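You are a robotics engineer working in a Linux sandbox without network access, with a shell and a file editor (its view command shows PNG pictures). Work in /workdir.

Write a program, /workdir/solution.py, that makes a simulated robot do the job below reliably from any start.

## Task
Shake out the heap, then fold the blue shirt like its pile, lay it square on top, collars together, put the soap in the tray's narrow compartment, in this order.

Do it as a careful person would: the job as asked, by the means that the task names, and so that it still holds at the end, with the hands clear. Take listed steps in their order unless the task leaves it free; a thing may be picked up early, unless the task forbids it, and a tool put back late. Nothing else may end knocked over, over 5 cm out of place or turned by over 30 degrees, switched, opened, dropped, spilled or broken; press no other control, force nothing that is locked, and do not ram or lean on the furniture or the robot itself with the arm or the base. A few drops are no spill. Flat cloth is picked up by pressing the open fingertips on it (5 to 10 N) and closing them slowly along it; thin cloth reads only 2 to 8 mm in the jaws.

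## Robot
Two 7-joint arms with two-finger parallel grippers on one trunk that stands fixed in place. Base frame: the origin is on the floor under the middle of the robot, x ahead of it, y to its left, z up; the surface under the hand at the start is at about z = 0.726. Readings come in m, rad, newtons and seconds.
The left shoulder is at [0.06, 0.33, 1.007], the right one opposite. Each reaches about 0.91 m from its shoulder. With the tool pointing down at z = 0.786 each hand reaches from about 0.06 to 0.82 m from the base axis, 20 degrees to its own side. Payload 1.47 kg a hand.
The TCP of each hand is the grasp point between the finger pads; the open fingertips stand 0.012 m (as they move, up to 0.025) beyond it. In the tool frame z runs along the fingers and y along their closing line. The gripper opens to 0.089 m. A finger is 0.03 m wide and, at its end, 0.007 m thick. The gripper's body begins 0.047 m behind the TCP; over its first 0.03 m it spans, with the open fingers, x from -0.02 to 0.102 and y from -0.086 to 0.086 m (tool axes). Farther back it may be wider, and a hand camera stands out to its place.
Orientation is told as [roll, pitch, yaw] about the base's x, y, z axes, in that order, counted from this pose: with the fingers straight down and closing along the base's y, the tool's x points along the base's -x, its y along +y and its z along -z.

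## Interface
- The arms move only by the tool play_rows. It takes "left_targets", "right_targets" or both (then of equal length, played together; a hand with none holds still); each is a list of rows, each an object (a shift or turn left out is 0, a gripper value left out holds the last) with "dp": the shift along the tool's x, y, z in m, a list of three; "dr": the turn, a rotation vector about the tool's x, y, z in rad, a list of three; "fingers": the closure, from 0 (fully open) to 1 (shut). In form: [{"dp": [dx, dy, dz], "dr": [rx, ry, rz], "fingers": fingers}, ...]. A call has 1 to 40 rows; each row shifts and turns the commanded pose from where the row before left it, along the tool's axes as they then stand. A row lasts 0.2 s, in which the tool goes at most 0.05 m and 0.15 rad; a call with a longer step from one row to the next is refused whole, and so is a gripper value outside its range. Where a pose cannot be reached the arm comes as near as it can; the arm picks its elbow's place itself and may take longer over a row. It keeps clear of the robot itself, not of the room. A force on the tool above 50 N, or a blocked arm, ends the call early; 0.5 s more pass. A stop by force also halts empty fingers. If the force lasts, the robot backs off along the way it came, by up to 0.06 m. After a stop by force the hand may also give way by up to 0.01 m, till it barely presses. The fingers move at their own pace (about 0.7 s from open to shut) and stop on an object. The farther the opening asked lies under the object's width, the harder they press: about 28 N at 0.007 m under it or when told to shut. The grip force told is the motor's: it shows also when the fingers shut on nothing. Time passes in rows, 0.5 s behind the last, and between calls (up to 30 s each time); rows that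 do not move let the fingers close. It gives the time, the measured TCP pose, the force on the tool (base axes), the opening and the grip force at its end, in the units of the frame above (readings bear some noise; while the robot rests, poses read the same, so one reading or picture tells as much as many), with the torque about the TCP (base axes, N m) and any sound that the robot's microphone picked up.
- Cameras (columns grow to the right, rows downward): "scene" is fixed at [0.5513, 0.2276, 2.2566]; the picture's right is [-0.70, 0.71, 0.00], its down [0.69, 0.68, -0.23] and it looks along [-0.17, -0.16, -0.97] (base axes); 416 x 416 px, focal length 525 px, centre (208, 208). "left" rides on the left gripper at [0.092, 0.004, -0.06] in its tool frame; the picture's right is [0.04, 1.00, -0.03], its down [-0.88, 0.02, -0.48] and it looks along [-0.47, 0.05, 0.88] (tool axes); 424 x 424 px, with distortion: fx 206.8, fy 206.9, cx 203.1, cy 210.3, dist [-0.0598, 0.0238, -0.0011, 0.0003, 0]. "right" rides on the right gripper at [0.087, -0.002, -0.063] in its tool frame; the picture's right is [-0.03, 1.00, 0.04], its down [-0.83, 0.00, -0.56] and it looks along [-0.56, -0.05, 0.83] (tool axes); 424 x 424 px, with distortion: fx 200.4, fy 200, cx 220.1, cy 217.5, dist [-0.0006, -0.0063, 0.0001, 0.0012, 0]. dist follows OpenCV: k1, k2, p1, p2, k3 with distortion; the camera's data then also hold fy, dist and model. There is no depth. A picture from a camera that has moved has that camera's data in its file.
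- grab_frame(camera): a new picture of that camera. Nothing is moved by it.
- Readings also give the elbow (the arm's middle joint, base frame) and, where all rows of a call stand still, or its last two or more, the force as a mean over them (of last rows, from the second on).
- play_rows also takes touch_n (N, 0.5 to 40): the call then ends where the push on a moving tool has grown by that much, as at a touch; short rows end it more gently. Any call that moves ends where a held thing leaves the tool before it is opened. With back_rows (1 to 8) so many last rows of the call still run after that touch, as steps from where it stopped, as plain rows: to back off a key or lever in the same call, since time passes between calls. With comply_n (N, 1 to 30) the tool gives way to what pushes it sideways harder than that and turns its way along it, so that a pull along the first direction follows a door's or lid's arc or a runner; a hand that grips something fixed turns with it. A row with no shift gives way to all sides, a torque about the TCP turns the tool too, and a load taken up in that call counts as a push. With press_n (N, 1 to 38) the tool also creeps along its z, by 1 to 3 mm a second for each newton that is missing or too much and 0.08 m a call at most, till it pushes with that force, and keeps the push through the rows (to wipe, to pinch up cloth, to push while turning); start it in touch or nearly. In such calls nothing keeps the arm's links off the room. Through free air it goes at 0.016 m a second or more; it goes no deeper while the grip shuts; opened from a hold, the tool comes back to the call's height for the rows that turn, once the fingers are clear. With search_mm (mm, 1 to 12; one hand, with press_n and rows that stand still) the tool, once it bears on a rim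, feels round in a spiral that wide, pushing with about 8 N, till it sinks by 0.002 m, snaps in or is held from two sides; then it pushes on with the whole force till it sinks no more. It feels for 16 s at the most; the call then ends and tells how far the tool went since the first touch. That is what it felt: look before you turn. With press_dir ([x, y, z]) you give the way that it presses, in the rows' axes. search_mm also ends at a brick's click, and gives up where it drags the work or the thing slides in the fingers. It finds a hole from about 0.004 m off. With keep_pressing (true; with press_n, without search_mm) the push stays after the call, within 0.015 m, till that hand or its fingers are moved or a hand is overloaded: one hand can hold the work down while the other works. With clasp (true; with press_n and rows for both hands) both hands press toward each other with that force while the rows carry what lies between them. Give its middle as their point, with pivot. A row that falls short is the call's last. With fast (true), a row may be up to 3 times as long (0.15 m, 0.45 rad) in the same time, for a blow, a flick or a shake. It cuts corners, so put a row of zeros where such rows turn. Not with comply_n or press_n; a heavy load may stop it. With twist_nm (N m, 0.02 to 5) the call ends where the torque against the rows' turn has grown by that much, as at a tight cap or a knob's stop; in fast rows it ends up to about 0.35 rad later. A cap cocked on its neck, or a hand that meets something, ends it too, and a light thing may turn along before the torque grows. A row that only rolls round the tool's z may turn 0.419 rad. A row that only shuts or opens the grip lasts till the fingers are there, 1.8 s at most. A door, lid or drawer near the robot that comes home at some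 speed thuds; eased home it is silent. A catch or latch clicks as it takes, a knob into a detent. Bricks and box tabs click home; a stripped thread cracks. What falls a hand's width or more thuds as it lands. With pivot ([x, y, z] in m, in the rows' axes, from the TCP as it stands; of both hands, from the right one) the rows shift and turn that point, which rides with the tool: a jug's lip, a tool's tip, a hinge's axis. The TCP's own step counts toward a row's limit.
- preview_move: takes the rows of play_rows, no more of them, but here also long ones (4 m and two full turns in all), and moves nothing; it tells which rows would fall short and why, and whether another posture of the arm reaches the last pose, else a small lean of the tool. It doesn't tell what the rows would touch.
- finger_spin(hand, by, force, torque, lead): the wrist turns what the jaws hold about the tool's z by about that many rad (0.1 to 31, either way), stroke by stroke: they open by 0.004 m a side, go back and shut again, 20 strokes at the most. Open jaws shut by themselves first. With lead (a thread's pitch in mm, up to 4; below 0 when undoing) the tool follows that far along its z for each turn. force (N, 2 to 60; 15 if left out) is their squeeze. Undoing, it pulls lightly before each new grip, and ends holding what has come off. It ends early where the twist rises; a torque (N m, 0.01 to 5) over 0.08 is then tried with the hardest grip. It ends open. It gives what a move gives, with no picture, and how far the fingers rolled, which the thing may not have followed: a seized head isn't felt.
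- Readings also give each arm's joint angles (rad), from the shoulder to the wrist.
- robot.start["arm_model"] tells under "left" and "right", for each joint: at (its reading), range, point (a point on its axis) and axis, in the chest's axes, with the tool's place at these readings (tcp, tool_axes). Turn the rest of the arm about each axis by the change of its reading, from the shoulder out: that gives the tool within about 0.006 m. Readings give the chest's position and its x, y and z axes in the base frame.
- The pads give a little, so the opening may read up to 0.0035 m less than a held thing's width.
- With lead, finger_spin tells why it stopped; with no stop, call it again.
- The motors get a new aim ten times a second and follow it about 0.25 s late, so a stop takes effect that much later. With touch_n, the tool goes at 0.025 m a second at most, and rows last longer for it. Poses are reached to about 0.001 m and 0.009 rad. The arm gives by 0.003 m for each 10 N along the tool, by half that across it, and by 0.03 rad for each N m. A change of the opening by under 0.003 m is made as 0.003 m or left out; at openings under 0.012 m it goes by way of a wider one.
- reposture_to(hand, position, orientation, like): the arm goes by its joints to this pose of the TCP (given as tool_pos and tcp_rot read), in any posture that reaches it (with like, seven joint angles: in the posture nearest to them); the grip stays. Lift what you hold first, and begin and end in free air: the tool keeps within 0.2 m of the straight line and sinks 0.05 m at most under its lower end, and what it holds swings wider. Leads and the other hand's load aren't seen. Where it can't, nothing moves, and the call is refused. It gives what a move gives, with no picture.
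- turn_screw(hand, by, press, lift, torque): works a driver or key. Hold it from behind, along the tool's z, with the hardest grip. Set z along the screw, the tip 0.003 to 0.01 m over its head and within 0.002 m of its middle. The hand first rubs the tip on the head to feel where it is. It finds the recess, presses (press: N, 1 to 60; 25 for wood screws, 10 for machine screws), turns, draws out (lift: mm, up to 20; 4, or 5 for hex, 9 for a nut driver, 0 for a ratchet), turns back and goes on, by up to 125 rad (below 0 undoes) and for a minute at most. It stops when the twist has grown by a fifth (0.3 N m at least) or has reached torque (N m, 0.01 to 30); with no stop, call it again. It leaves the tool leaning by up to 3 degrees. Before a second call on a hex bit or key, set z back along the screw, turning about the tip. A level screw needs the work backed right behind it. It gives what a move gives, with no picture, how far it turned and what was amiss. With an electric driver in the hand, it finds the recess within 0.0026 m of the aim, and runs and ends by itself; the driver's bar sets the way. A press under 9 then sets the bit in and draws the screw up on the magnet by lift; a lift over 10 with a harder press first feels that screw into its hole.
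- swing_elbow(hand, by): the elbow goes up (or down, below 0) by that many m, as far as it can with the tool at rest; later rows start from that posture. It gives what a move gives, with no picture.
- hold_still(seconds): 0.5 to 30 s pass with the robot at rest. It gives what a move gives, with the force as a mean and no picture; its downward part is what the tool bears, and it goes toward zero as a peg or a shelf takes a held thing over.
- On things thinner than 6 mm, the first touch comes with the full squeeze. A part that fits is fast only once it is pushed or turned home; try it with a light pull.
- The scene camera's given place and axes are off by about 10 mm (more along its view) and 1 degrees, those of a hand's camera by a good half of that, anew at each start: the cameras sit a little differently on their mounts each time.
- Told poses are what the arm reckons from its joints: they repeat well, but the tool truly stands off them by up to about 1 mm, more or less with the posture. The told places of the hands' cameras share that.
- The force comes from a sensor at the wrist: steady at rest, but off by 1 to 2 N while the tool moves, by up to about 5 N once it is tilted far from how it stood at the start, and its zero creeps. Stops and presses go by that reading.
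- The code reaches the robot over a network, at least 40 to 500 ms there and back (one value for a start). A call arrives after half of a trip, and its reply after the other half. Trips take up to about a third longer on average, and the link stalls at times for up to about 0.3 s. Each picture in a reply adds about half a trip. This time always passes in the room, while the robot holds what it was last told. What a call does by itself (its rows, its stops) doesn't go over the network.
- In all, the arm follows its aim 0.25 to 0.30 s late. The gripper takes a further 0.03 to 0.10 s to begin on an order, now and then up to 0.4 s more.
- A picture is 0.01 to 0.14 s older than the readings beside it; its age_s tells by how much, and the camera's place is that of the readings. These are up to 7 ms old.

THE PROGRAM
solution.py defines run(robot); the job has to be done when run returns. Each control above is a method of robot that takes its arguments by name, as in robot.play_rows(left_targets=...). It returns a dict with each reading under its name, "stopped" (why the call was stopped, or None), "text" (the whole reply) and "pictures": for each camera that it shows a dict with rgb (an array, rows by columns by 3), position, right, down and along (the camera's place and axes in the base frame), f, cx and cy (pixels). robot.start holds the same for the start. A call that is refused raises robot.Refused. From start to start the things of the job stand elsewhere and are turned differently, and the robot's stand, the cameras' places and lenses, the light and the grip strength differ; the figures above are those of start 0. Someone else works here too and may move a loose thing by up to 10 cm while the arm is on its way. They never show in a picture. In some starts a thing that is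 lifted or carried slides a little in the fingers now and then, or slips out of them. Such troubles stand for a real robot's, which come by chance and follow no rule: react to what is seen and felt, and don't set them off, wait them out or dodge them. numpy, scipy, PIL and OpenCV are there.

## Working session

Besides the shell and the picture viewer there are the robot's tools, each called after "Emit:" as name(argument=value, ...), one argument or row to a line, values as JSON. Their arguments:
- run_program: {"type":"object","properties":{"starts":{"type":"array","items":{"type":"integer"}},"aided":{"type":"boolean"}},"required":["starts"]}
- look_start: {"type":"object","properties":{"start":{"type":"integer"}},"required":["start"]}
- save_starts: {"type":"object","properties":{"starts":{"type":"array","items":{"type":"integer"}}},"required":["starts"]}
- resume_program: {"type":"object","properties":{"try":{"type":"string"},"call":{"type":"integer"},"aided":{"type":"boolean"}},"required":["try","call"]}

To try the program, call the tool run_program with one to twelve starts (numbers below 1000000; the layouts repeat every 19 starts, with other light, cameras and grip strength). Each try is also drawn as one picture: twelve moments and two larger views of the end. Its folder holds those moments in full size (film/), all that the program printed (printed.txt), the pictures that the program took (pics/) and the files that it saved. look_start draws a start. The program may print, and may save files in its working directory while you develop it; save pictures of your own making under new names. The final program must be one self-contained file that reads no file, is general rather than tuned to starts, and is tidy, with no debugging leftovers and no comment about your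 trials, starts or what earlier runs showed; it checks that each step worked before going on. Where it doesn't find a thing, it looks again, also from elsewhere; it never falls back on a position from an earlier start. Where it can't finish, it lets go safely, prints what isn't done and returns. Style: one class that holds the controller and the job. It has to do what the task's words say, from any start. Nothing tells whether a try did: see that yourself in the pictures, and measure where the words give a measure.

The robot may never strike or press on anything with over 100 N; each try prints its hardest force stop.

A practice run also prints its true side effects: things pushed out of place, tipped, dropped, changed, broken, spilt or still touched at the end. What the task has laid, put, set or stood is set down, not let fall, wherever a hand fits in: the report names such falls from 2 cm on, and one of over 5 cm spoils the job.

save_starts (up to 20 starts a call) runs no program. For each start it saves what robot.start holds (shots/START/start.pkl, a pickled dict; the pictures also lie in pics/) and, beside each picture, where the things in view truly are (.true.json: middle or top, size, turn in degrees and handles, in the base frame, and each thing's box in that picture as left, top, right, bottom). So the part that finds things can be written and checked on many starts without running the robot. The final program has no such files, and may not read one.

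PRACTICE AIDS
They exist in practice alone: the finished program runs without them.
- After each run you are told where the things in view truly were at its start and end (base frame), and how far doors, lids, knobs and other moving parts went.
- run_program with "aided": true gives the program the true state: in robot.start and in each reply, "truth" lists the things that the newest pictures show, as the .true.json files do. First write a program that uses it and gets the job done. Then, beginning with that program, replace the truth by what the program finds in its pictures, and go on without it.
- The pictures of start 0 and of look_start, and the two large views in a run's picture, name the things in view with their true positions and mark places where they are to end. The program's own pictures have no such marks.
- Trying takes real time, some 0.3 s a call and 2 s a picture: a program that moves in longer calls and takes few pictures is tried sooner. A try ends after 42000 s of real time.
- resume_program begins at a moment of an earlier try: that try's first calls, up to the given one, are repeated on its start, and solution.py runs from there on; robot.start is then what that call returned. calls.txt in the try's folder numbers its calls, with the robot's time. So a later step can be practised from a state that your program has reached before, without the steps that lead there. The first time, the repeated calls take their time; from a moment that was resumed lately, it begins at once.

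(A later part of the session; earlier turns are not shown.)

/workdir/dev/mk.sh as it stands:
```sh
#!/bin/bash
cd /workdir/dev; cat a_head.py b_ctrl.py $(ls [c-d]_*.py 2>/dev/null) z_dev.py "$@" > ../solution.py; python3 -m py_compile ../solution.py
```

```bash
cd /workdir; ls; ls src sim dev dbg; wc -l src/*; cat src/mk.sh src/a_head.py src/b_ctrl.py
```

```text
__pycache__
dbg
dev
pics
runs
shots
sim
solution.py
src
start0
dbg:
all_left.png
all_right.png
all_scene.png
cal.pkl
mix.py
prog.py
sheet.py
survey.py
t.png
tab.py
tb.py
tcal.py
tfind.py
tfind2.py
tv.py
tw.py
util.py
vs.py
zoom.py

dev:
a_head.py
b_ctrl.py
e11.py
e12.py
e13.py
e14.py
e15.py
e16.py
e17.py
f15.py
fitik.py
kin.py
mk.sh
mock.py
old
z_dev.py

sim:
cloth.py
data
g0.log
g1.log
gen.py
jit.py
lab.py
layouts.pkl
t1.py
t2.py
t3.py
t4.py
t5.py
t6.py
tfit.py
tj.py
v1.py

src:
a_head.py
b_ctrl.py
c_cam.py
d_find.py
e_cloth.py
f_rigid.py
g_shirt.py
h_job.py
mk.sh
z_dev.py
  148 src/a_head.py
  176 src/b_ctrl.py
   95 src/c_cam.py
   94 src/d_find.py
  106 src/e_cloth.py
  168 src/f_rigid.py
  111 src/g_shirt.py
   11 src/h_job.py
    2 src/mk.sh
   53 src/z_dev.py
  964 total
#!/bin/bash
cd /workdir/src; cat [a-x]_*.py z_dev.py "$@" > ../solution.py; python3 -m py_compile ../solution.py
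"""Shake out a heaped shirt, fold it like its pile, stack it there, and put the soap in the tray."""
from collections import namedtuple

import cv2
import numpy as np
from scipy import ndimage, optimize
from scipy.spatial.transform import Rotation

HANDS = ("left", "right")
CAMERAS = HANDS + ("scene",)
OTHER = {"left": "right", "right": "left"}
SIDE = {"left": 1, "right": -1}
TOLD_ZERO = np.diag([-1.0, 1.0, -1.0])      # tool axes at a told orientation of zero
CAMERA_AHEAD = np.diag([1.0, -1.0, -1.0])   # tool axes with the fingers down and the camera towards +x
UPPER_ARM, FOREARM = 0.2977, 0.351
WRIST_TO_TIP = (0.076, 0.272)               # along the tool's x and z
TIP_TO_CAMERA = (0.09, 0.0, -0.085)
FINGERTIP = 0.025                           # shut fingertips beyond the TCP
JAWS = 0.089
REACH = 0.909
HALF_BENCH = 0.6
WALL_SIDE = 0.495                           # the left hand keeps to the right of this v
TRAY_RIM, SOAP_TOP, PILE_TOP = 0.017, 0.026, 0.043

# The cut of the shirt: length from the hem, and half width, from the hem's corner to the collar.
HALF_CUT = np.array([[0, 0.241], [0.392, 0.241], [0.380, 0.292], [0.503, 0.368], [0.668, 0.073], [0.65, 0.025]])
CUT = np.vstack([HALF_CUT, HALF_CUT[::-1] * [1, -1]])
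SHOULDER = np.array([0.58, 0.23])

Box = namedtuple("Box", "centre angle size")


class Trouble(Exception):
    """A step did not work."""


def unit(angle):
    return np.stack([np.cos(angle), np.sin(angle)], -1)


def heading(vector):
    vector = np.asarray(vector)
    return np.arctan2(vector[..., 1], vector[..., 0])


def wrap(angle, near=0.0, period=2 * np.pi):
    return (angle - near + period / 2) % period - period / 2 + near


def norm(vector):
    return np.linalg.norm(vector, axis=-1)


def tool_axes(yaw, lean):
    """Tool turned by yaw about the vertical, then tipped so that its fingers lean along the 2-vector lean."""
    yaw, lean = np.asarray(yaw, float), np.asarray(lean, float)
    zero = np.zeros_like(yaw)
    tip = Rotation.from_rotvec(np.stack([lean[..., 1], -lean[..., 0], zero], -1))
    return tip * Rotation.from_rotvec(np.stack([zero, zero, yaw], -1)) * Rotation.from_matrix(CAMERA_AHEAD)


def as_goal(pose):
    return dict(at=pose[:3], yaw=pose[3], lean=pose[4:])


def project(picture, points):
    """Pixel (column, row) of base-frame points; far outside the picture for those the lens cannot see."""
    rays = np.asarray(points, float) - picture["position"]
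    depth = np.maximum(rays @ picture["along"], 1e-3)
    x, y = rays @ picture["right"] / depth, rays @ picture["down"] / depth
    k1, k2, p1, p2, k3 = picture.get("dist", np.zeros(5))
    r2 = np.minimum(x * x + y * y, 3.0)
    gain = 1 + r2 * (k1 + r2 * (k2 + r2 * k3))
    x, y = x * gain + 2 * p1 * x * y + p2 * (r2 + 2 * x * x), y * gain + p1 * (r2 + 2 * y * y) + 2 * p2 * x * y
    pixels = np.stack([picture["cx"] + picture["f"] * x, picture["cy"] + picture.get("fy", picture["f"]) * y], -1)
    return np.where(r2[..., None] < 3.0, pixels - 0.5, -1e3)


def camera_axes(picture):
    return np.stack([picture["right"], picture["down"], picture["along"]], 1)


def remounted(picture, error):
    """The picture with its camera turned and shifted along its own axes by the six values of error."""
    axes = camera_axes(picture)
    right, down, along = (axes @ Rotation.from_rotvec(error[:3]).as_matrix()).T
    return {**picture, "position": picture["position"] + axes @ error[3:], "right": right, "down": down, "along": along}


def blur(image, sigma):
    return cv2.GaussianBlur(image.astype(np.float32), (0, 0), sigma)


def grown(mask, cells):
    """The mask widened by so many cells, or narrowed if that is below zero."""
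    if cells < 0:
        return ~grown(~mask, -cells)
    return cv2.distanceTransform((~mask).astype(np.uint8), cv2.DIST_L2, 5) <= cells


def colour_ratio(image, over, under):
    """Log ratio of two colour channels: it hardly changes with the brightness."""
    image = blur(image, 0.8) + 4
    return np.log(image[..., over] / image[..., under])


def largest_blob(mask, clean=3):
    mask = cv2.morphologyEx(mask.astype(np.uint8), cv2.MORPH_OPEN, np.ones((clean, clean), np.uint8))
    outlines, _ = cv2.findContours(mask, cv2.RETR_EXTERNAL, cv2.CHAIN_APPROX_NONE)
    blob = np.zeros_like(mask)
    if outlines:
        cv2.drawContours(blob, [max(outlines, key=cv2.contourArea)], 0, 1, -1)
    return blob > 0

def flat_axes(angle):
    """Rows: the direction of this heading, and the one to its left."""
    return unit(angle + np.array([0, np.pi / 2]))


def corners(box):
    return box.centre + np.array([[1, 1], [1, -1], [-1, -1], [-1, 1]]) * box.size / 2 @ flat_axes(box.angle)


def box_around(points, near):
    """Smallest box around points, its length taken along the side nearest to the heading near."""
    angle = wrap(np.radians(cv2.minAreaRect(1000 * points.astype(np.float32))[2]), near, np.pi / 2)
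    local = points @ flat_axes(angle).T
    return Box((local.min(0) + local.max(0)) / 2 @ flat_axes(angle), angle, np.ptp(local, axis=0))


def resampled(outline, spacing):
    """Evenly spaced points round a closed outline."""
    outline = np.vstack([outline, outline[:1]])
    run = np.r_[0, np.cumsum(norm(np.diff(outline, axis=0)))]
    return np.stack([np.interp(np.arange(0, run[-1], spacing), run, column) for column in outline.T], -1)


def depth_map(mask, cell):
    """How far each cell lies inside the mask; below zero outside it."""
    inner, outer = (cv2.distanceTransform(part.astype(np.uint8), cv2.DIST_L2, 5) for part in (mask, ~mask))
    return (inner - outer) * cell


def turned(points, angle):
    c, s = np.cos(angle), np.sin(angle)
    return np.stack([c * points[..., 0] - s * points[..., 1], s * points[..., 0] + c * points[..., 1]], -1)



class ShirtJob:
    """Controller and job. Places are given in the bench frame: u inwards from the bench's near edge,
    v to the left of its middle, h above its top."""

    CELL = 0.002
    MAP_U = np.arange(0.80, -0.12, -CELL)
    MAP_V = np.arange(0.70, -0.76, -CELL)

    def __init__(self, robot):
        self.robot = robot
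        self.state = robot.start
        self.shoulder = {h: np.array([0.06, 0.33 * SIDE[h], 1.007]) for h in HANDS}
        self.origin = np.array([0.25, 0.0, 0.726])
        self.turn = 0.0
        self.chance = np.random.default_rng(0)
        self.mount = {camera: np.zeros(6) for camera in CAMERAS}
        self.cells = np.stack(np.meshgrid(self.MAP_U, self.MAP_V, indexing="ij"), -1)

    # ---------------------------------------------------------------- frames and motion

    def call(self, control, **arguments):
        reply = getattr(self.robot, control)(**arguments)
        if "left_tool_pos" in reply:
            self.state = reply
        return reply

    def bench_axes(self):
        c, s = np.cos(self.turn), np.sin(self.turn)
        return np.array([[c, -s, 0], [s, c, 0], [0, 0, 1]])

    def to_base(self, points):
        return np.asarray(points, float) @ self.bench_axes().T + self.origin

    def to_bench(self, points):
        return (np.asarray(points, float) - self.origin) @ self.bench_axes()

    def axes(self, hand):
        """Tool axes of a hand in the base frame, as columns."""
        return Rotation.from_euler("xyz", self.state[hand + "_tcp_rot"]).as_matrix() @ TOLD_ZERO

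    def place(self, hand):
        """Place of a hand's fingertips."""
        return self.to_bench(self.state[hand + "_tool_pos"] + FINGERTIP * self.axes(hand)[:, 2])

    def force(self, hand):
        return np.array(self.state[hand + "_wrist_force"]) @ self.bench_axes()

    def holds(self, hand):
        return 0.0008 < self.state[hand + "_gripper_width"] < 0.025

    def from_shoulder(self, hand, points):
        return np.asarray(points, float) - self.to_bench(self.shoulder[hand])[:np.shape(points)[-1]]

    def outward(self, hand, points):
        """Heading from a hand's shoulder to these places."""
        return heading(self.from_shoulder(hand, points))

    def pose(self, hand):
        """(u, v, h, yaw, lean along u, lean along v) of a hand."""
        axes = self.bench_axes().T @ self.axes(hand)
        flat = norm(axes[:2, 2])
        lean = axes[:2, 2] / max(flat, 1e-9) * np.arctan2(flat, -axes[2, 2])
        camera = CAMERA_AHEAD @ tool_axes(0.0, lean).inv().apply(axes[:, 0])
        place = self.place(hand)
        return np.r_[place, wrap(heading(camera), self.outward(hand, place)), lean]

    def reachable(self, hand, poses):
        """The poses, drawn in to the arm's reach and leaning outwards or inwards as far as that takes."""
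        poses = np.array(poses, float)
        arm = self.from_shoulder(hand, poses[:, :3])
        excess = np.maximum(1 - np.sqrt(REACH ** 2 - arm[:, 2] ** 2) / norm(arm[:, :2]), 0)
        poses[:, :2] -= arm[:, :2] * excess[:, None]
        arm = self.from_shoulder(hand, poses[:, :3])
        length, tool = norm(arm), np.hypot(*WRIST_TO_TIP)
        wrist = np.interp(length, [0.765, 0.919], [0.605, 0.642])
        slack = np.arccos(np.clip((length ** 2 + tool ** 2 - wrist ** 2) / (2 * length * tool), -1, 1))
        least = np.arccos(-arm[:, 2] / norm(arm)) - np.arctan2(*WRIST_TO_TIP) - slack
        room = (norm(arm[:, :2]) - np.interp(arm[:, 2], [0.0, 0.3], [0.18, 0.12])) / tool
        most = np.arcsin(np.minimum(room, 0.9)) + 5 * np.maximum(room - 0.9, 0) - np.arctan2(*WRIST_TO_TIP)
        out = unit(heading(arm))
        lean = (poses[:, 4:] * out).sum(1)
        poses[:, 4:] += out * (np.maximum(np.minimum(lean, most), least) - lean)[:, None]
        return poses

    def move(self, *legs, speed=0.5, **options):
        """Play legs one after the other. A leg maps hands to their goals (at, yaw, lean, gap; each optional)
        and may give its own speed or least number of rows. A goal with a place and no lean is upright.
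        Tells whether the hands got there."""
        hands = [h for h in HANDS if any(h in leg for leg in legs)]
        track = {h: [self.pose(h)] for h in hands}
        gaps = {h: [] for h in hands}
        share = np.linspace(0, 1, 25)
        for leg in legs:
            step = 0.198 * min(leg.get("speed", speed), 0.24 if options else 0.74)
            swing = 0.14 if step < 0.05 else 0.36
            lines, cost = {}, np.full(len(share) - 1, 1e-9)
            for h in hands:
                goal, first = leg.get(h, {}), track[h][-1]
                at = goal.get("at", first[:3])
                last = np.r_[at, goal.get("yaw", first[3]), goal.get("lean", (0, 0) if "at" in goal else first[4:])]
                fit = (lambda poses: self.reachable(h, poses)) if "at" in goal else np.array
                lines[h] = fit(first + share[:, None] * (fit([last])[0] - first))
                lines[h] += (1 - share[:, None]) * (first - lines[h][0])
                axes = tool_axes(lines[h][:, 3], lines[h][:, 4:])
                cost = np.max([cost, (axes[:-1].inv() * axes[1:]).magnitude() / swing,
                               norm(np.diff(lines[h][:, :3] - axes.apply([0, 0, FINGERTIP]), axis=0)) / step], 0)
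            cost = np.r_[0, np.cumsum(cost)]
            marks = np.linspace(0, cost[-1], max(leg.get("rows", 1), int(np.ceil(cost[-1]))) + 1)[1:]
            for h in hands:
                track[h] += list(np.stack([np.interp(marks, cost, column) for column in lines[h].T], -1))
                gaps[h] += [leg.get(h, {}).get("gap")] * len(marks)
        rows = {}
        for h in hands:
            poses = np.array(track[h])
            axes = tool_axes(poses[:, 3], poses[:, 4:])
            shifts = axes[:-1].inv().apply(np.diff(poses[:, :3] - axes.apply([0, 0, FINGERTIP]), axis=0))
            turns = (axes[:-1].inv() * axes[1:]).as_rotvec()
            if norm(shifts).max() > 0.0499 or norm(turns).max() > 0.1499:
                options["fast"] = True
            rows[h] = [{"dp": dp.tolist(), "dr": dr.tolist(), **({} if gap is None else {"fingers": 1 - float(gap) / JAWS})}
                       for dp, dr, gap in zip(shifts, turns, gaps[h])]
        for start in range(0, len(rows[hands[0]]), 40):
            reply = self.call("play_rows", **{h + "_targets": rows[h][start:start + 40] for h in hands}, **options)
            if reply["stopped"] or any(norm(self.place(h) - track[h][:start + 41][-1][:3]) > 0.035 for h in hands):
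                return False
        return True

    def go(self, *legs, **options):
        if not self.move(*legs, **options):
            raise Trouble(self.state["stopped"] or "a hand fell short of its goal")

    def shifted(self, hand, by, **more):
        """A goal that keeps the hand's lean."""
        return dict(at=self.place(hand) + by, lean=self.pose(hand)[4:], **more)

    def arm_line(self, hand, pose):
        """Shoulder, elbow, wrist and fingertips at a pose, with the elbow straight above the line to the wrist."""
        shoulder = self.to_bench(self.shoulder[hand])
        wrist = pose[:3] - tool_axes(pose[3], pose[4:]).apply([WRIST_TO_TIP[0], 0, WRIST_TO_TIP[1]])
        arm = wrist - shoulder
        slope = np.arcsin(arm[2] / norm(arm)) + np.arccos(np.clip((arm @ arm + UPPER_ARM ** 2 - FOREARM ** 2) / (2 * UPPER_ARM * norm(arm)), -1, 1))
        return np.array([shoulder, shoulder + UPPER_ARM * np.r_[np.cos(slope) * unit(heading(arm)), np.sin(slope)], wrist, pose[:3]])

    def reposture(self, hand, pose):
        """Go to a pose by the joints, ending with the elbow straight above the line to the wrist."""
        shoulder, elbow, wrist, _ = self.arm_line(hand, pose)
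        out = heading(wrist - shoulder)
        lift = np.arctan2((elbow - shoulder)[:2] @ unit(out), (elbow - shoulder)[2]) - 0.177
        bend = np.arccos(np.clip((elbow - shoulder) @ (wrist - elbow) / UPPER_ARM / norm(wrist - elbow), -1, 1)) + 0.4
        like = [-SIDE[hand] * (out + self.turn), lift, 0, bend, 0, np.pi - pose[4:] @ unit(out) - lift - bend, SIDE[hand] * wrap(pose[3] - out)]
        axes = self.bench_axes() @ tool_axes(pose[3], pose[4:]).as_matrix()
        self.call("reposture_to", hand=hand, position=(self.to_base(pose[:3]) - FINGERTIP * axes[:, 2]).tolist(), like=[float(q) for q in like],
                  orientation=Rotation.from_matrix(axes @ TOLD_ZERO).as_euler("xyz").tolist())

    def straighten(self, hand):
        """Bring back an elbow that has wandered sideways; the hand has to be in free air."""
        joints = self.state[hand + "_joint angles"]
        if max(abs(joints[2]), abs(joints[4])) > 0.7:
            self.reposture(hand, self.pose(hand))

    def farthest(self, hand, v, height, spare=0.015):
        """The greatest u that a hand reaches at this v and height."""
        shoulder = self.to_bench(self.shoulder[hand])
        return shoulder[0] + np.sqrt(max((REACH - spare) ** 2 - (v - shoulder[1]) ** 2 - (height - shoulder[2]) ** 2, 0))

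    def level_grip(self, hand, at, yaw, **more):
        """A goal near this yaw with both fingertips equally high, leaning only as far as the reach demands."""
        out = self.outward(hand, at)
        lean = self.reachable(hand, [[*at, 0, 0, 0]])[0, 4:] @ unit(out)
        if abs(lean) > 0.03:
            play = np.interp(abs(lean), [0.3, 0.8], [0.7, 0.2])
            yaw = np.clip(wrap(yaw, out, np.pi), out - play, out + play)
            lean /= np.cos(yaw - out)
        return dict(at=np.add(at, [0, 0, 0.015 * abs(np.sin(lean))]), yaw=yaw, lean=lean * unit(yaw), **more)
```

```bash
cd /workdir; cat src/c_cam.py src/d_find.py
```

```text
    # ---------------------------------------------------------------- cameras

    def picture(self, camera):
        return remounted(self.call("grab_frame", camera=camera)["pictures"][camera], self.mount[camera])

    def view_pose(self, hand, eye, target, yaw=None):
        """The pose that has a hand's camera at eye, with the target in the middle of what the fingers leave free."""
        yaw = self.outward(hand, target) if yaw is None else yaw
        lean = (np.arctan2(np.subtract(target, eye[:2]) @ unit(yaw), eye[2]) + 0.33) * unit(yaw)
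        return self.reachable(hand, [[*(eye - tool_axes(yaw, lean).apply(TIP_TO_CAMERA)), yaw, *lean]])[0]

    def pose_above(self, hand, target, height):
        arm = self.from_shoulder(hand, target)
        back = norm(arm) - np.clip(norm(arm) - 0.2 * height, 0.38, 0.72)
        return self.view_pose(hand, np.r_[target - back * unit(heading(arm)), height], target)

    def rest_pose(self, hand):
        """At rest the left hand watches the free part of the bench and the right one the tray."""
        if hand == "left":
            return self.view_pose(hand, np.array([0.12, 0.17, 0.68]), [0.29, 0.17], 0.0)
        return self.pose_above(hand, self.tray.centre, 0.66)

    def rest(self, *hands):
        hands = hands or HANDS
        if not self.move({h: {**as_goal(self.rest_pose(h)), "gap": JAWS} for h in hands}, speed=0.7):
            for h in hands:
                self.reposture(h, self.rest_pose(h))
        for h in hands:
            self.straighten(h)

    def look_at(self, hand, target, height):
        self.move({hand: {**as_goal(self.pose_above(hand, target, height)), "gap": JAWS}})
        return self.picture(hand)

    def top_view(self, picture, height=0.003):
        """The picture laid on the map of the bench at this height, and which cells it covers."""
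        coarse = cv2.resize(self.cells, None, fx=0.2, fy=0.2, interpolation=cv2.INTER_AREA)
        pixels = project(picture, self.to_base(np.dstack([coarse, np.full(coarse.shape[:2], height)])))
        pixels = cv2.resize(pixels.astype(np.float32), self.cells.shape[1::-1], interpolation=cv2.INTER_LINEAR)
        seen = ((pixels > 1) & (pixels < len(picture["rgb"]) - 2)).all(-1)
        return cv2.remap(np.ascontiguousarray(picture["rgb"]), pixels, None, cv2.INTER_LINEAR), seen

    def bench_grain(self, picture):
        """The mottling of the bench top in a picture, and where that top is bare."""
        view, seen = self.top_view(picture, 0.0)
        u, v = self.cells[..., 0], self.cells[..., 1]
        area = seen & (u > 0.02) & (u < 0.75) & (v > -0.6) & (v < 0.45)
        grey = np.log(view.sum(-1) + 12.0)
        bare = area.copy()
        for tone, spread in ((colour_ratio(view, 2, 0), 0.22), (grey, 0.6)):
            bare &= np.abs(blur(tone, 2) - np.median(tone[area & (np.abs(v) < 0.3)])) < spread
        return np.tanh((blur(grey, 1.8) - blur(grey, 8)) / 0.04), bare

    def calibrate(self, shots):
        """Find how the cameras sit on their mounts, and the bench's height, from patches of the bench top
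        that two pictures share."""
        half, search = 20, 18
        grains = [self.bench_grain(picture) for _, picture in shots]
        pairs, places = [], []
        for a, (grain_a, bare_a) in enumerate(grains):
            for b, (grain_b, bare_b) in enumerate(grains[:a]):
                shared = grown(bare_a & bare_b, -half)
                for row, column in np.argwhere(shared[40:-40:16, 40:-40:16]) * 16 + 40:
                    around = lambda image, r: image[row - r:row + r + 1, column - r:column + r + 1]
                    match = cv2.matchTemplate(around(grain_b, half + search), around(grain_a, half), cv2.TM_CCOEFF_NORMED)
                    i, j = np.unravel_index(match.argmax(), match.shape)
                    if match[i, j] > 0.55 and 0 < min(i, j) and max(i, j) < 2 * search and (match > 0.85 * match[i, j]).sum() < 40:
                        peak = [(line[2] - line[0]) / (4 * line[1] - 2 * line[0] - 2 * line[2] + 1e-9)
                                for line in (match[i - 1:i + 2, j], match[i, j - 1:j + 2])]
                        at = self.cells[row, column]
                        pairs.append((a, b))
                        places.append([[*at, 0], [*(at - (np.array([i, j]) + peak - search) * self.CELL), 0]])
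        if len(pairs) < 40:
            raise Trouble("the bench top is not seen well enough")
        pairs, places = np.array(pairs), self.to_base(places)
        axes = np.array([camera_axes(picture) for _, picture in shots])[pairs]
        eyes = np.array([picture["position"] for _, picture in shots])[pairs]
        cameras = np.array([CAMERAS.index(camera) for camera, _ in shots])[pairs]
        rays = np.einsum("nkji,nkj->nki", axes, places - eyes)
        doubt = np.r_[np.repeat([0.012, 0.005, 0.012, 0.005, 0.02, 0.015], 3), 0.015]

        def misfit(scaled):
            errors = (scaled * doubt)[:-1].reshape(-1, 6)
            turned = np.einsum("nkij,nkj->nki", axes @ Rotation.from_rotvec(errors[:, :3]).as_matrix()[cameras], rays)
            moved = eyes + np.einsum("nkij,nkj->nki", axes, errors[cameras, 3:])
            hits = moved + turned * (self.origin[2] + scaled[-1] * doubt[-1] - moved[..., 2:]) / turned[..., 2:]
            return (hits[:, 0] - hits[:, 1])[:, :2]

        scaled = np.zeros(len(doubt))
        for tolerance in (0.03, 0.01, 0.005, 0.003, 0.002, 0.0015):
            weight = 1 / (1 + (norm(misfit(scaled)) / tolerance) ** 2)[:, None] / tolerance
            scaled = optimize.least_squares(lambda x: np.r_[(misfit(x) * weight).ravel(), x], scaled, max_nfev=4).x
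        self.mount = dict(zip(CAMERAS, (scaled * doubt)[:-1].reshape(-1, 6)))
        self.origin[2] += scaled[-1] * doubt[-1]

    # ---------------------------------------------------------------- finding the rigid things

    def sample(self, image, points):
        """Values of a map at places on the bench."""
        index = (self.cells[0, 0] - points) / self.CELL
        return ndimage.map_coordinates(image.astype(np.float32), np.moveaxis(index, -1, 0), order=1, mode="nearest")

    def inside(self, box, margin=0.0):
        return (np.abs((self.cells - box.centre) @ flat_axes(box.angle).T) < box.size / 2 + margin).all(-1)

    def tints(self, picture, height):
        """Maps of how much bluer and how much greener than the bench top things are."""
        view, seen = self.top_view(picture, height)
        blue, green = colour_ratio(view, 2, 0), colour_ratio(view, 1, 0)
        u, v = self.cells[..., 0], self.cells[..., 1]
        bench = seen & (u > 0) & (u < 0.75) & (np.abs(v) < 0.55) & (blue > -0.7) & (blue < 0.25) & (view.max(-1) < 220)
        if not bench.any():
            raise Trouble("the bench is not in view")
        return [(tint - np.median(tint[bench])) * seen for tint in (blue, green)]

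    def find_tray(self, picture, near):
        blue, green = self.tints(picture, TRAY_RIM)
        orange = (blue < -0.45) & (green < -0.25)
        orange &= grown(largest_blob(grown(orange, 12) | (blue > 0.4) & grown(orange, 60)), 2)
        orange &= grown(grown(orange, -2), 6)
        if orange.sum() < 1500:
            return None
        return box_around(self.cells[orange], near)

    def find_pile(self, picture, tray, height=0.04):
        blue, _ = self.tints(picture, height)
        pile = largest_blob((blue > 0.15) & self.inside(tray, 0.01), 7)
        return box_around(self.cells[pile], tray.angle) if pile.sum() * self.CELL ** 2 > 0.07 else None

    def find_soap(self, picture):
        blue, green = self.tints(picture, SOAP_TOP)
        green = blur(np.minimum(green - 0.6 * blue, green), 1.5) * (np.abs(self.cells[..., 1]) < 0.6) * (self.cells[..., 0] > -0.04)
        soap = green > max(0.12, 0.4 * green.max())
        soap = largest_blob(grown(grown(soap, 4), -4), 5)
        if not 0.002 < soap.sum() * self.CELL ** 2 < 0.008:
            return None
        box = box_around(self.cells[soap], 0.0)
        return box if box.size[0] > box.size[1] else box_around(self.cells[soap], np.pi / 2)

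    def lines_in(self, pictures, height, feature):
        """Map of the lines that the pictures agree on at this height."""
        total, count = 0.0, 0.3
        for picture in pictures:
            view, seen = self.top_view(picture, height)
            seen = grown(seen, -5)
            total, count = total + np.tanh(feature(np.log(view + 8.0))) * seen, count + seen
        return total / count

    def find_bench(self, pictures, tray):
        """Put the bench frame, which is roughly right already, on the bench's near and right edges."""
        def edge(axis, offsets, stretch, angles):
            steps = self.lines_in(pictures, 0.0, lambda view: norm(np.gradient(blur(view, 1.5), axis=axis)) / 0.06)
            grid = np.stack(np.meshgrid(offsets, stretch, indexing="ij")[::1 - 2 * axis], -1)
            score = np.array([np.percentile(self.sample(steps, grid @ flat_axes(a)), [15, 30, 50], axis=1).mean(0) for a in angles])
            best = score.max(0)
            row = np.nonzero((best == ndimage.maximum_filter1d(best, 11)) & (best >= (0.6, 1)[axis] * best.max()))[0][-1]
            return offsets[row], angles[score[:, row].argmax()]

        near, angle = edge(0, np.arange(-0.08, 0.06, 0.002), np.arange(-0.2, 0.35, 0.01), np.arange(-0.15, 0.15, 0.004))
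        side = (corners(tray) @ flat_axes(angle)[1]).min()
        right, _ = edge(1, side - np.arange(0.006, 0.09, 0.002), near + np.arange(0.02, 0.78, 0.01), [angle])
        self.shift_frame(np.array([near, right + HALF_BENCH]) @ flat_axes(angle), angle)

    def shift_frame(self, origin, angle):
        self.origin = self.to_base([*origin, 0])
        self.turn += angle

    def find_basket(self, pictures, near, heights):
        """The basket's rim, a thin bright line, within 0.1 m of a place: its box and its height."""
        offsets = np.arange(-0.28, 0.28, 0.003)
        grid = np.stack(np.meshgrid(offsets, offsets, indexing="ij"), -1)
        best = (0.2, None, None)
        for height in heights:
            rim = self.lines_in(pictures, height, lambda view: (blur(view, 1) - blur(view, 3)).mean(-1) / 0.06)
            for angle in np.arange(-0.7, 0.7, 0.02):
                turned = self.sample(rim, near + grid @ flat_axes(angle))
                sides = []
                for lines, run, halves in ((turned, 55, range(40, 60)), (turned.T, 75, range(31, 46))):
                    lines = ndimage.uniform_filter1d(lines, run, axis=1, mode="constant")
                    pairs = np.array([np.roll(lines, k // 2, 0) + np.roll(lines, -k // 2, 0) for k in range(2 * halves[0], 2 * halves[-1])])
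                    sides.append((pairs.max(0), pairs.argmax(0) + 2 * halves[0]))
                score = (sides[0][0] + sides[1][0].T) / 4 * (np.abs(grid) < 0.11).all(-1)
                i, j = np.unravel_index(score.argmax(), score.shape)
                if score[i, j] > best[0]:
                    size = 0.003 * np.array([sides[0][1][i, j], sides[1][1][j, i]])
                    best = (score[i, j], Box(near + grid[i, j] @ flat_axes(angle), angle, size), height)
        self.score = best[0]
        return best[1:]
```

```bash
cd /workdir; cat src/e_cloth.py src/f_rigid.py
```

```text
    # ---------------------------------------------------------------- finding the shirt

    def lookup(self, image, points):
        """Values of a map in the cells nearest to these places."""
        index = ((self.cells[0, 0] - points) / self.CELL + 0.5).astype(int)
        return image[index[..., 0].clip(0, image.shape[0] - 1), index[..., 1].clip(0, image.shape[1] - 1)]

    def drawn(self, outline):
        mask = np.zeros(self.cells.shape[:2], np.uint8)
        return cv2.fillPoly(mask, [np.round((self.cells[0, 0] - outline) / self.CELL).astype(np.int32)[:, ::-1].copy()], 1) > 0

    def outline(self, mask, spacing):
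        columns, rows = max(cv2.findContours(mask.astype(np.uint8), cv2.RETR_EXTERNAL, cv2.CHAIN_APPROX_NONE)[0], key=len)[:, 0].T
        return resampled(self.cells[rows, columns][::3], spacing)

    def match_cut(self, cloth):
        """Lay the shirt's cut on the cloth, doubled over where the cloth's near edge is. Gives the pose of the cut
        (the middle of its hem and its heading), where that edge is, and how much stays unexplained."""
        cut, depth = depth_map(self.drawn(CUT), self.CELL), depth_map(cloth, self.CELL)
        crease = np.percentile(np.where(cloth, self.cells[..., 0], 1).min(0)[cloth.any(0)], 40)
        rim, inner = self.outline(cloth, 0.02), self.cells[::22, ::22][cloth[::22, ::22]]
        rim = rim[rim[:, 0] > crease + 0.03]
        weight = np.minimum(rim[:, 0] - crease, 0.25)
        seen = np.vstack([rim, inner])
        seen = np.stack([seen, seen * [-1, 1] + [2 * crease, 0]])[:, None]
        pattern = self.cells[::26, ::26][cut[::26, ::26] > 0]

        def misfit(poses):
            covered = self.lookup(cut, turned(seen - poses[:, None, :2], -poses[:, 2:])).max(0)
            laid = turned(pattern, poses[:, 2:]) + poses[:, None, :2]
            laid[..., 0] = crease + np.abs(laid[..., 0] - crease)
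            off = np.abs(covered[:, :len(rim)])
            return (off / (off + 0.015) @ weight / weight.sum() + (-covered[:, len(rim):] / 0.03).clip(0, 1).mean(1)
                    + (-self.lookup(depth, laid) / 0.05).clip(0, 1).mean(1))

        grid = np.stack(np.meshgrid(crease + np.arange(0, 0.42, 0.04), inner[:, 1].mean() + np.arange(-0.12, 0.13, 0.04),
                                    np.arange(0, 2 * np.pi, 0.13)), -1).reshape(-1, 3)
        from_middle = lambda poses: poses - np.c_[0.35 * unit(poses[:, 2]), np.zeros(len(poses))]
        cost = misfit(from_middle(grid))
        for keep, spread in zip((150, 100, 60, 40, 30, 20, 12, 8, 6, 4), 0.02 * 0.78 ** np.arange(10)):
            trials = grid[np.argsort(cost)[:keep], None] + self.chance.normal(size=(keep, 14, 3)) * [1, 1, 3] * spread * (np.arange(14) > 0)[:, None]
            cost = misfit(from_middle(trials.reshape(-1, 3))).reshape(keep, -1)
            grid, cost = trials[np.arange(keep), cost.argmin(1)], cost.min(1)
        return from_middle(grid)[cost.argmin()], crease, cost.min()

    def find_cloth(self, picture, height=0.005):
        """Map of the loose shirt in a picture."""
        blue, _ = self.tints(picture, height)
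        pile = corners(self.pile)
        eye = self.to_bench(picture["position"])
        pile = np.vstack([pile, eye[:2] + (pile - eye[:2]) * eye[2] / (eye[2] - PILE_TOP)]).astype(np.float32)
        free = ~grown(self.drawn(cv2.convexHull(pile)[:, 0]), 5) & (self.cells[..., 0] > -0.02) & (np.abs(self.cells[..., 1]) < HALF_BENCH + 0.01)
        return largest_blob((blue > max(0.25, 0.5 * np.percentile(blue[free], 98))) & free, 5)

    def hold_near(self, cloth, point, inset=0.02):
        """The place nearest to a point that lies far enough inside the cloth for a pinch."""
        places = self.cells[(depth_map(cloth, self.CELL) > inset) & self.bare_bench()]
        if not len(places):
            raise Trouble("no part of the shirt lies where it can be pinched")
        return places[norm(places - np.asarray(point)[..., None, :]).argmin(-1)]

    def bare_bench(self):
        """Where the fingers can press on the bench itself."""
        return (self.cells[..., 0] > 0.012) & (self.cells[..., 1] < WALL_SIDE + 0.015) & ~self.inside(self.tray, 0.03) & ~self.inside(self.basket, 0.04)

    def can_pinch(self, grips):
        """Whether the hands reach these places together."""
        lines = []
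        for hand, place in grips.items():
            if not 0.2 < norm(self.from_shoulder(hand, place)) < 0.85:
                return False
            goal = self.level_grip(hand, [*place, 0], self.outward(hand, place))
            line = self.arm_line(hand, np.r_[goal["at"], goal["yaw"], goal["lean"]])
            camera = goal["at"] + tool_axes(goal["yaw"], goal["lean"]).apply(TIP_TO_CAMERA)
            lines.append(np.vstack([np.linspace(line[:-1], line[1:], 8).reshape(-1, 3), camera, goal["at"] + [0, 0, 0.1]]))
        return len(lines) < 2 or norm(lines[0][:, None] - lines[1]).min() > 0.15

    def best_grips(self, cloth, pose, crease):
        """The two single-layer places on the cloth's rim that come nearest to a corner of the hem and the shoulder
        of the same side: the grips, their distance in the cut, and how far they are from those two."""
        rim = resampled(CUT, 0.012)
        laid = turned(rim, pose[2]) + pose[:2]
        twin = turned(laid * [-1, 1] + [2 * crease, 0] - pose[:2], -pose[2])
        laid[:, 0] = crease + np.abs(laid[:, 0] - crease)
        single = (self.lookup(depth_map(self.drawn(CUT), self.CELL), twin) < -0.012) | (laid[:, 0] < crease + 0.05)
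        places = self.hold_near(cloth, laid)
        doubt = 2 * np.abs(self.lookup(depth_map(cloth, self.CELL), laid)) + ~single
        cost = np.min([(1.5 * norm(rim - HALF_CUT[0] * side) + doubt)[:, None] + norm(rim - SHOULDER * side) + doubt
                       for side in np.array([[1, 1], [1, -1]])], 0)
        for hem, shoulder in np.transpose(np.unravel_index(np.argsort(cost, axis=None)[:(cost < 0.4).sum()], cost.shape)):
            pair = sorted(places[[hem, shoulder]], key=lambda place: -place[1])
            for grips in (dict(zip(HANDS, pair)), dict(zip(HANDS, pair[::-1]))):
                if self.can_pinch(grips):
                    return grips, norm(rim[hem] - rim[shoulder]) - 0.04, cost[hem, shoulder]
        return None, None, None

    def loose_end(self, cloth, hand):
        """Where to pinch a corner that sticks out of tangled cloth."""
        rim = self.outline(cloth, 0.01)
        places = self.hold_near(cloth, rim)
        bluntness = self.lookup(blur(cloth, 18), rim) - 0.2 * rim[:, 0] + 0.03 * self.chance.normal(size=len(rim))
        for place in places[np.argsort(bluntness)]:
            if self.can_pinch({hand: place}):
                return place
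        return None

    # ---------------------------------------------------------------- the survey

    def survey(self):
        shots = [(camera, self.robot.start["pictures"][camera]) for camera in CAMERAS]
        for target in ([0.32, -0.45], [0.25, -0.6], [0.25, -0.3]):
            self.reposture("right", self.pose_above("right", np.array(target), 0.66))
            self.shift_frame([0, -0.15], 0)
            self.tray = self.find_tray(self.picture("right"), 0.0)
            if self.tray:
                break
            self.shift_frame([0, 0.15], 0)
        else:
            raise Trouble("the tray is not found")
        self.shift_frame(self.tray.centre - [0.045 + self.tray.size[0] / 2, -0.4] @ flat_axes(self.tray.angle), self.tray.angle)
        self.tray = self.tray._replace(centre=np.array([0.29, -0.4]))
        views = {"left": [self.rest_pose("left"), self.view_pose("left", [0.27, 0.1, 0.48], [0.3, 0.05], -0.9),
                          self.view_pose("left", [0.28, 0.33, 0.5], [0.36, 0.36], 0.3), self.pose_above("left", np.array([0.36, 0.44]), 0.62)],
                 "right": [self.view_pose("right", [0.28, -0.45, 0.46], [0.3, -0.48], -0.9), self.view_pose("right", [0.24, -0.18, 0.5], [0.33, -0.1], 0.6),
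                           self.pose_above("right", np.array([0.4, -0.3]), 0.55), self.rest_pose("right")]}
        for step in range(4):
            if step == 0 or not self.move({h: as_goal(views[h][step]) for h in HANDS}):
                for h in HANDS[::-1]:
                    self.reposture(h, views[h][step])
            shots += [(h, self.picture(h)) for h in HANDS]
        shots.append(("scene", self.picture("scene")))
        self.calibrate(shots)
        left, right = ([remounted(picture, self.mount[h]) for camera, picture in shots[3:] if camera == h] for h in HANDS)
        self.find_bench(left + right, self.find_tray(right[-1], 0.0) or self.tray)
        self.locate_tray()
        self.tray_home = self.tray
        self.basket, self.basket_rim = self.find_basket(left, np.array([0.39, 0.45]), np.arange(0.07, 0.105, 0.008))
        if not self.basket:
            raise Trouble("the basket is not found")
        self.basket_home = self.basket
        self.rest()

    def locate_tray(self):
        """Look for the tray and its pile where the tray should be, then round about."""
        for offset in ([0, 0], [0.06, 0.08], [0.06, -0.08], [-0.06, 0]):
            picture = self.look_at("right", self.tray.centre + offset, 0.66)
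            tray = self.find_tray(picture, self.tray.angle)
            if tray and tray.size[0] < tray.size[1]:
                tray = Box(tray.centre, wrap(tray.angle + np.pi / 2, self.tray.angle, np.pi), tray.size[::-1])
            pile = tray and 1.4 < tray.size[0] / tray.size[1] < 1.7 and self.find_pile(picture, tray)
            if pile:
                self.tray, self.pile = tray, pile
                return
        raise Trouble("the tray with the pile is not found")

    # ---------------------------------------------------------------- basket, tray and soap

    def move_basket(self, corner, angle):
        """Slide the basket by its right wall till its near right corner is at this place."""
        def grip(corner, angle, lift=0.0, **more):
            at = [*(corner + 0.075 * unit(angle)), self.basket_rim - 0.028 + lift]
            return {"left": dict(at=at, yaw=angle, lean=0.6 * unit(angle), **more)}

        start = corners(self.basket)[2], self.basket.angle
        self.go(grip(*start, 0.08, gap=0.05))
        self.straighten("left")
        self.go(grip(*start, 0.035), speed=0.2)
        self.go(grip(*start), touch_n=8)
        self.move({"left": dict(gap=0)})
        if not self.holds("left"):
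            raise Trouble("the basket's wall is not in the jaws")
        self.move(grip(corner, angle, 0.002), speed=0.15)
        pose = self.pose("left")
        self.basket = Box(pose[:2] + (self.basket.size / 2 - [0.075, 0]) @ flat_axes(pose[3]), pose[3], self.basket.size)
        self.move({"left": dict(gap=0.04)})
        self.go({"left": self.shifted("left", [-0.03, 0, 0.1])})

    def put_basket(self, corner, angle):
        for _ in range(4):
            pictures = [self.look_at("left", self.basket.centre - [0, side], 0.55) for side in (0.14, 0.03)]
            self.basket = self.find_basket(pictures, self.basket.centre, [self.basket_rim])[0] or self.basket
            if norm(corners(self.basket)[2] - corner) < 0.02 and abs(self.basket.angle - angle) < 0.1:
                return
            try:
                self.move_basket(corner, angle)
            except Trouble:
                self.let_go()
        raise Trouble("the basket does not go to its place")

    def basket_aside(self, far):
        """Put the basket along the bench's left edge: out of the shirt's way, or where the hand can reach into it."""
        v = HALF_BENCH - 0.02 - self.basket_home.size[1]
        self.put_basket(np.array([min(self.farthest("left", v, 0.055, 0.005) - 0.075, 0.55) if far else 0.28, v]), 0.0)

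    def turn_tray(self, centre, angle):
        """Straddle the rim at the narrow compartment with the open jaws, and turn the tray as with a wrench."""
        tray, way = self.tray, np.sign(angle - self.tray.angle)

        def straddle(share, height, slant, **more):
            heading_now = tray.angle + share * (angle - tray.angle)
            middle = tray.centre + share * (centre - tray.centre)
            if 0 < share < 1:
                middle[0] = max(middle[0], np.abs(unit(heading_now)) @ tray.size / 2 - 0.005)
            at = middle - (tray.size[0] / 2 - 0.003) * unit(heading_now)
            return {"right": dict(at=[*at, height], yaw=heading_now - way * slant, gap=JAWS), **more}

        self.go(straddle(0, 0.14, 0.9))
        self.straighten("right")
        self.go(straddle(0, 0.02, 0.9), speed=0.2)
        self.go(straddle(0, -0.005, 0.9), touch_n=8)
        self.move(*[straddle(share, -0.005, 0.33) for share in np.linspace(0, 1, 15)], speed=0.15)
        done = (self.pose("right")[3] + way * 0.33 - tray.angle) / (angle - tray.angle)
        self.tray = Box(tray.centre + done * (centre - tray.centre), tray.angle + done * (angle - tray.angle), tray.size)
        self.move({"right": dict(yaw=self.tray.angle - way * 0.7)}, speed=0.15)
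        self.go({"right": self.shifted("right", [0, 0, 0.15])})

    def put_tray(self, centre, angle):
        for _ in range(4):
            self.locate_tray()
            if abs(self.tray.angle - angle) < 0.12 and norm(self.tray.centre - centre) < 0.03:
                return
            try:
                if abs(self.tray.angle - angle) < 0.3:
                    self.turn_tray((centre + self.tray.centre) / 2, angle - np.copysign(0.5, angle))
                self.turn_tray(centre, angle)
            except Trouble:
                self.let_go()
        raise Trouble("the tray does not go to its place")

    def locate_soap(self, hand):
        """Find the soap from close above; if it is not where it was, search the bench from higher up."""
        for target, height in [(self.soap_place, 0.3), (self.soap_place, 0.55), ([0.2, 0.35], 0.6), ([0.25, 0], 0.6), ([0.2, -0.2], 0.6)]:
            soap = self.find_soap(self.look_at(hand, np.array(target), height))
            if soap and (height > 0.3 or norm(soap.centre - target) > 0.05):
                soap = self.find_soap(self.look_at(hand, soap.centre, 0.3))
            if soap:
                self.soap_place = soap.centre
                return soap
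        raise Trouble("the soap is not found")

    def carry_soap(self, hand, target, yaw):
        """Take the soap across its width, set it down at the target, and see that it lies there."""
        soap = self.locate_soap(hand)
        grip = lambda height: {hand: self.level_grip(hand, [*soap.centre, height], wrap(soap.angle, -0.7, np.pi), gap=0.075)}
        self.go(grip(0.14), {**grip(0.035), "speed": 0.2})
        self.go(grip(0.01), touch_n=6)
        self.move({hand: dict(gap=0.03)})
        if not 0.034 < self.state[hand + "_gripper_width"] < 0.06:
            raise Trouble("the soap is not in the jaws")
        over = lambda height: {hand: self.level_grip(hand, [*target, height], yaw)}
        self.go({hand: self.shifted(hand, [0, 0, 0.11])}, over(0.12), over(0.025), speed=0.24)
        self.move(over(0.006), touch_n=3)
        self.soap_place = np.array(target)
        self.move({hand: dict(gap=self.state[hand + "_gripper_width"] + 0.012)})
        self.move({hand: self.shifted(hand, [0, 0, 0.14])}, speed=0.2)
        if norm(self.locate_soap(hand).centre - target) > 0.02:
            raise Trouble("the soap does not lie where it was set")

    def feel_bench(self, place):
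        """Take the bench's height from a touch on a bare place."""
        touch = lambda height: {"left": self.level_grip("left", [*place, height], 0.0, gap=0.012)}
        self.go(touch(0.1), {**touch(0.012), "speed": 0.2})
        if not self.move(touch(-0.012), touch_n=4, speed=0.01):
            self.origin[2] += np.clip(self.place("left")[2] - touch(0)["left"]["at"][2], -0.008, 0.008)
        self.move(touch(0.15))

    def clear_bench(self):
        """Make room for the shirt: the soap waits in the basket, and the basket at the back."""
        self.soap_place = np.array([0.12, 0.42])
        self.basket_aside(far=False)
        self.persist(lambda: self.carry_soap("left", self.basket.centre - [0.04, 0], 0.0))
        self.basket_aside(far=True)
        self.feel_bench([0.2, 0.42])
```

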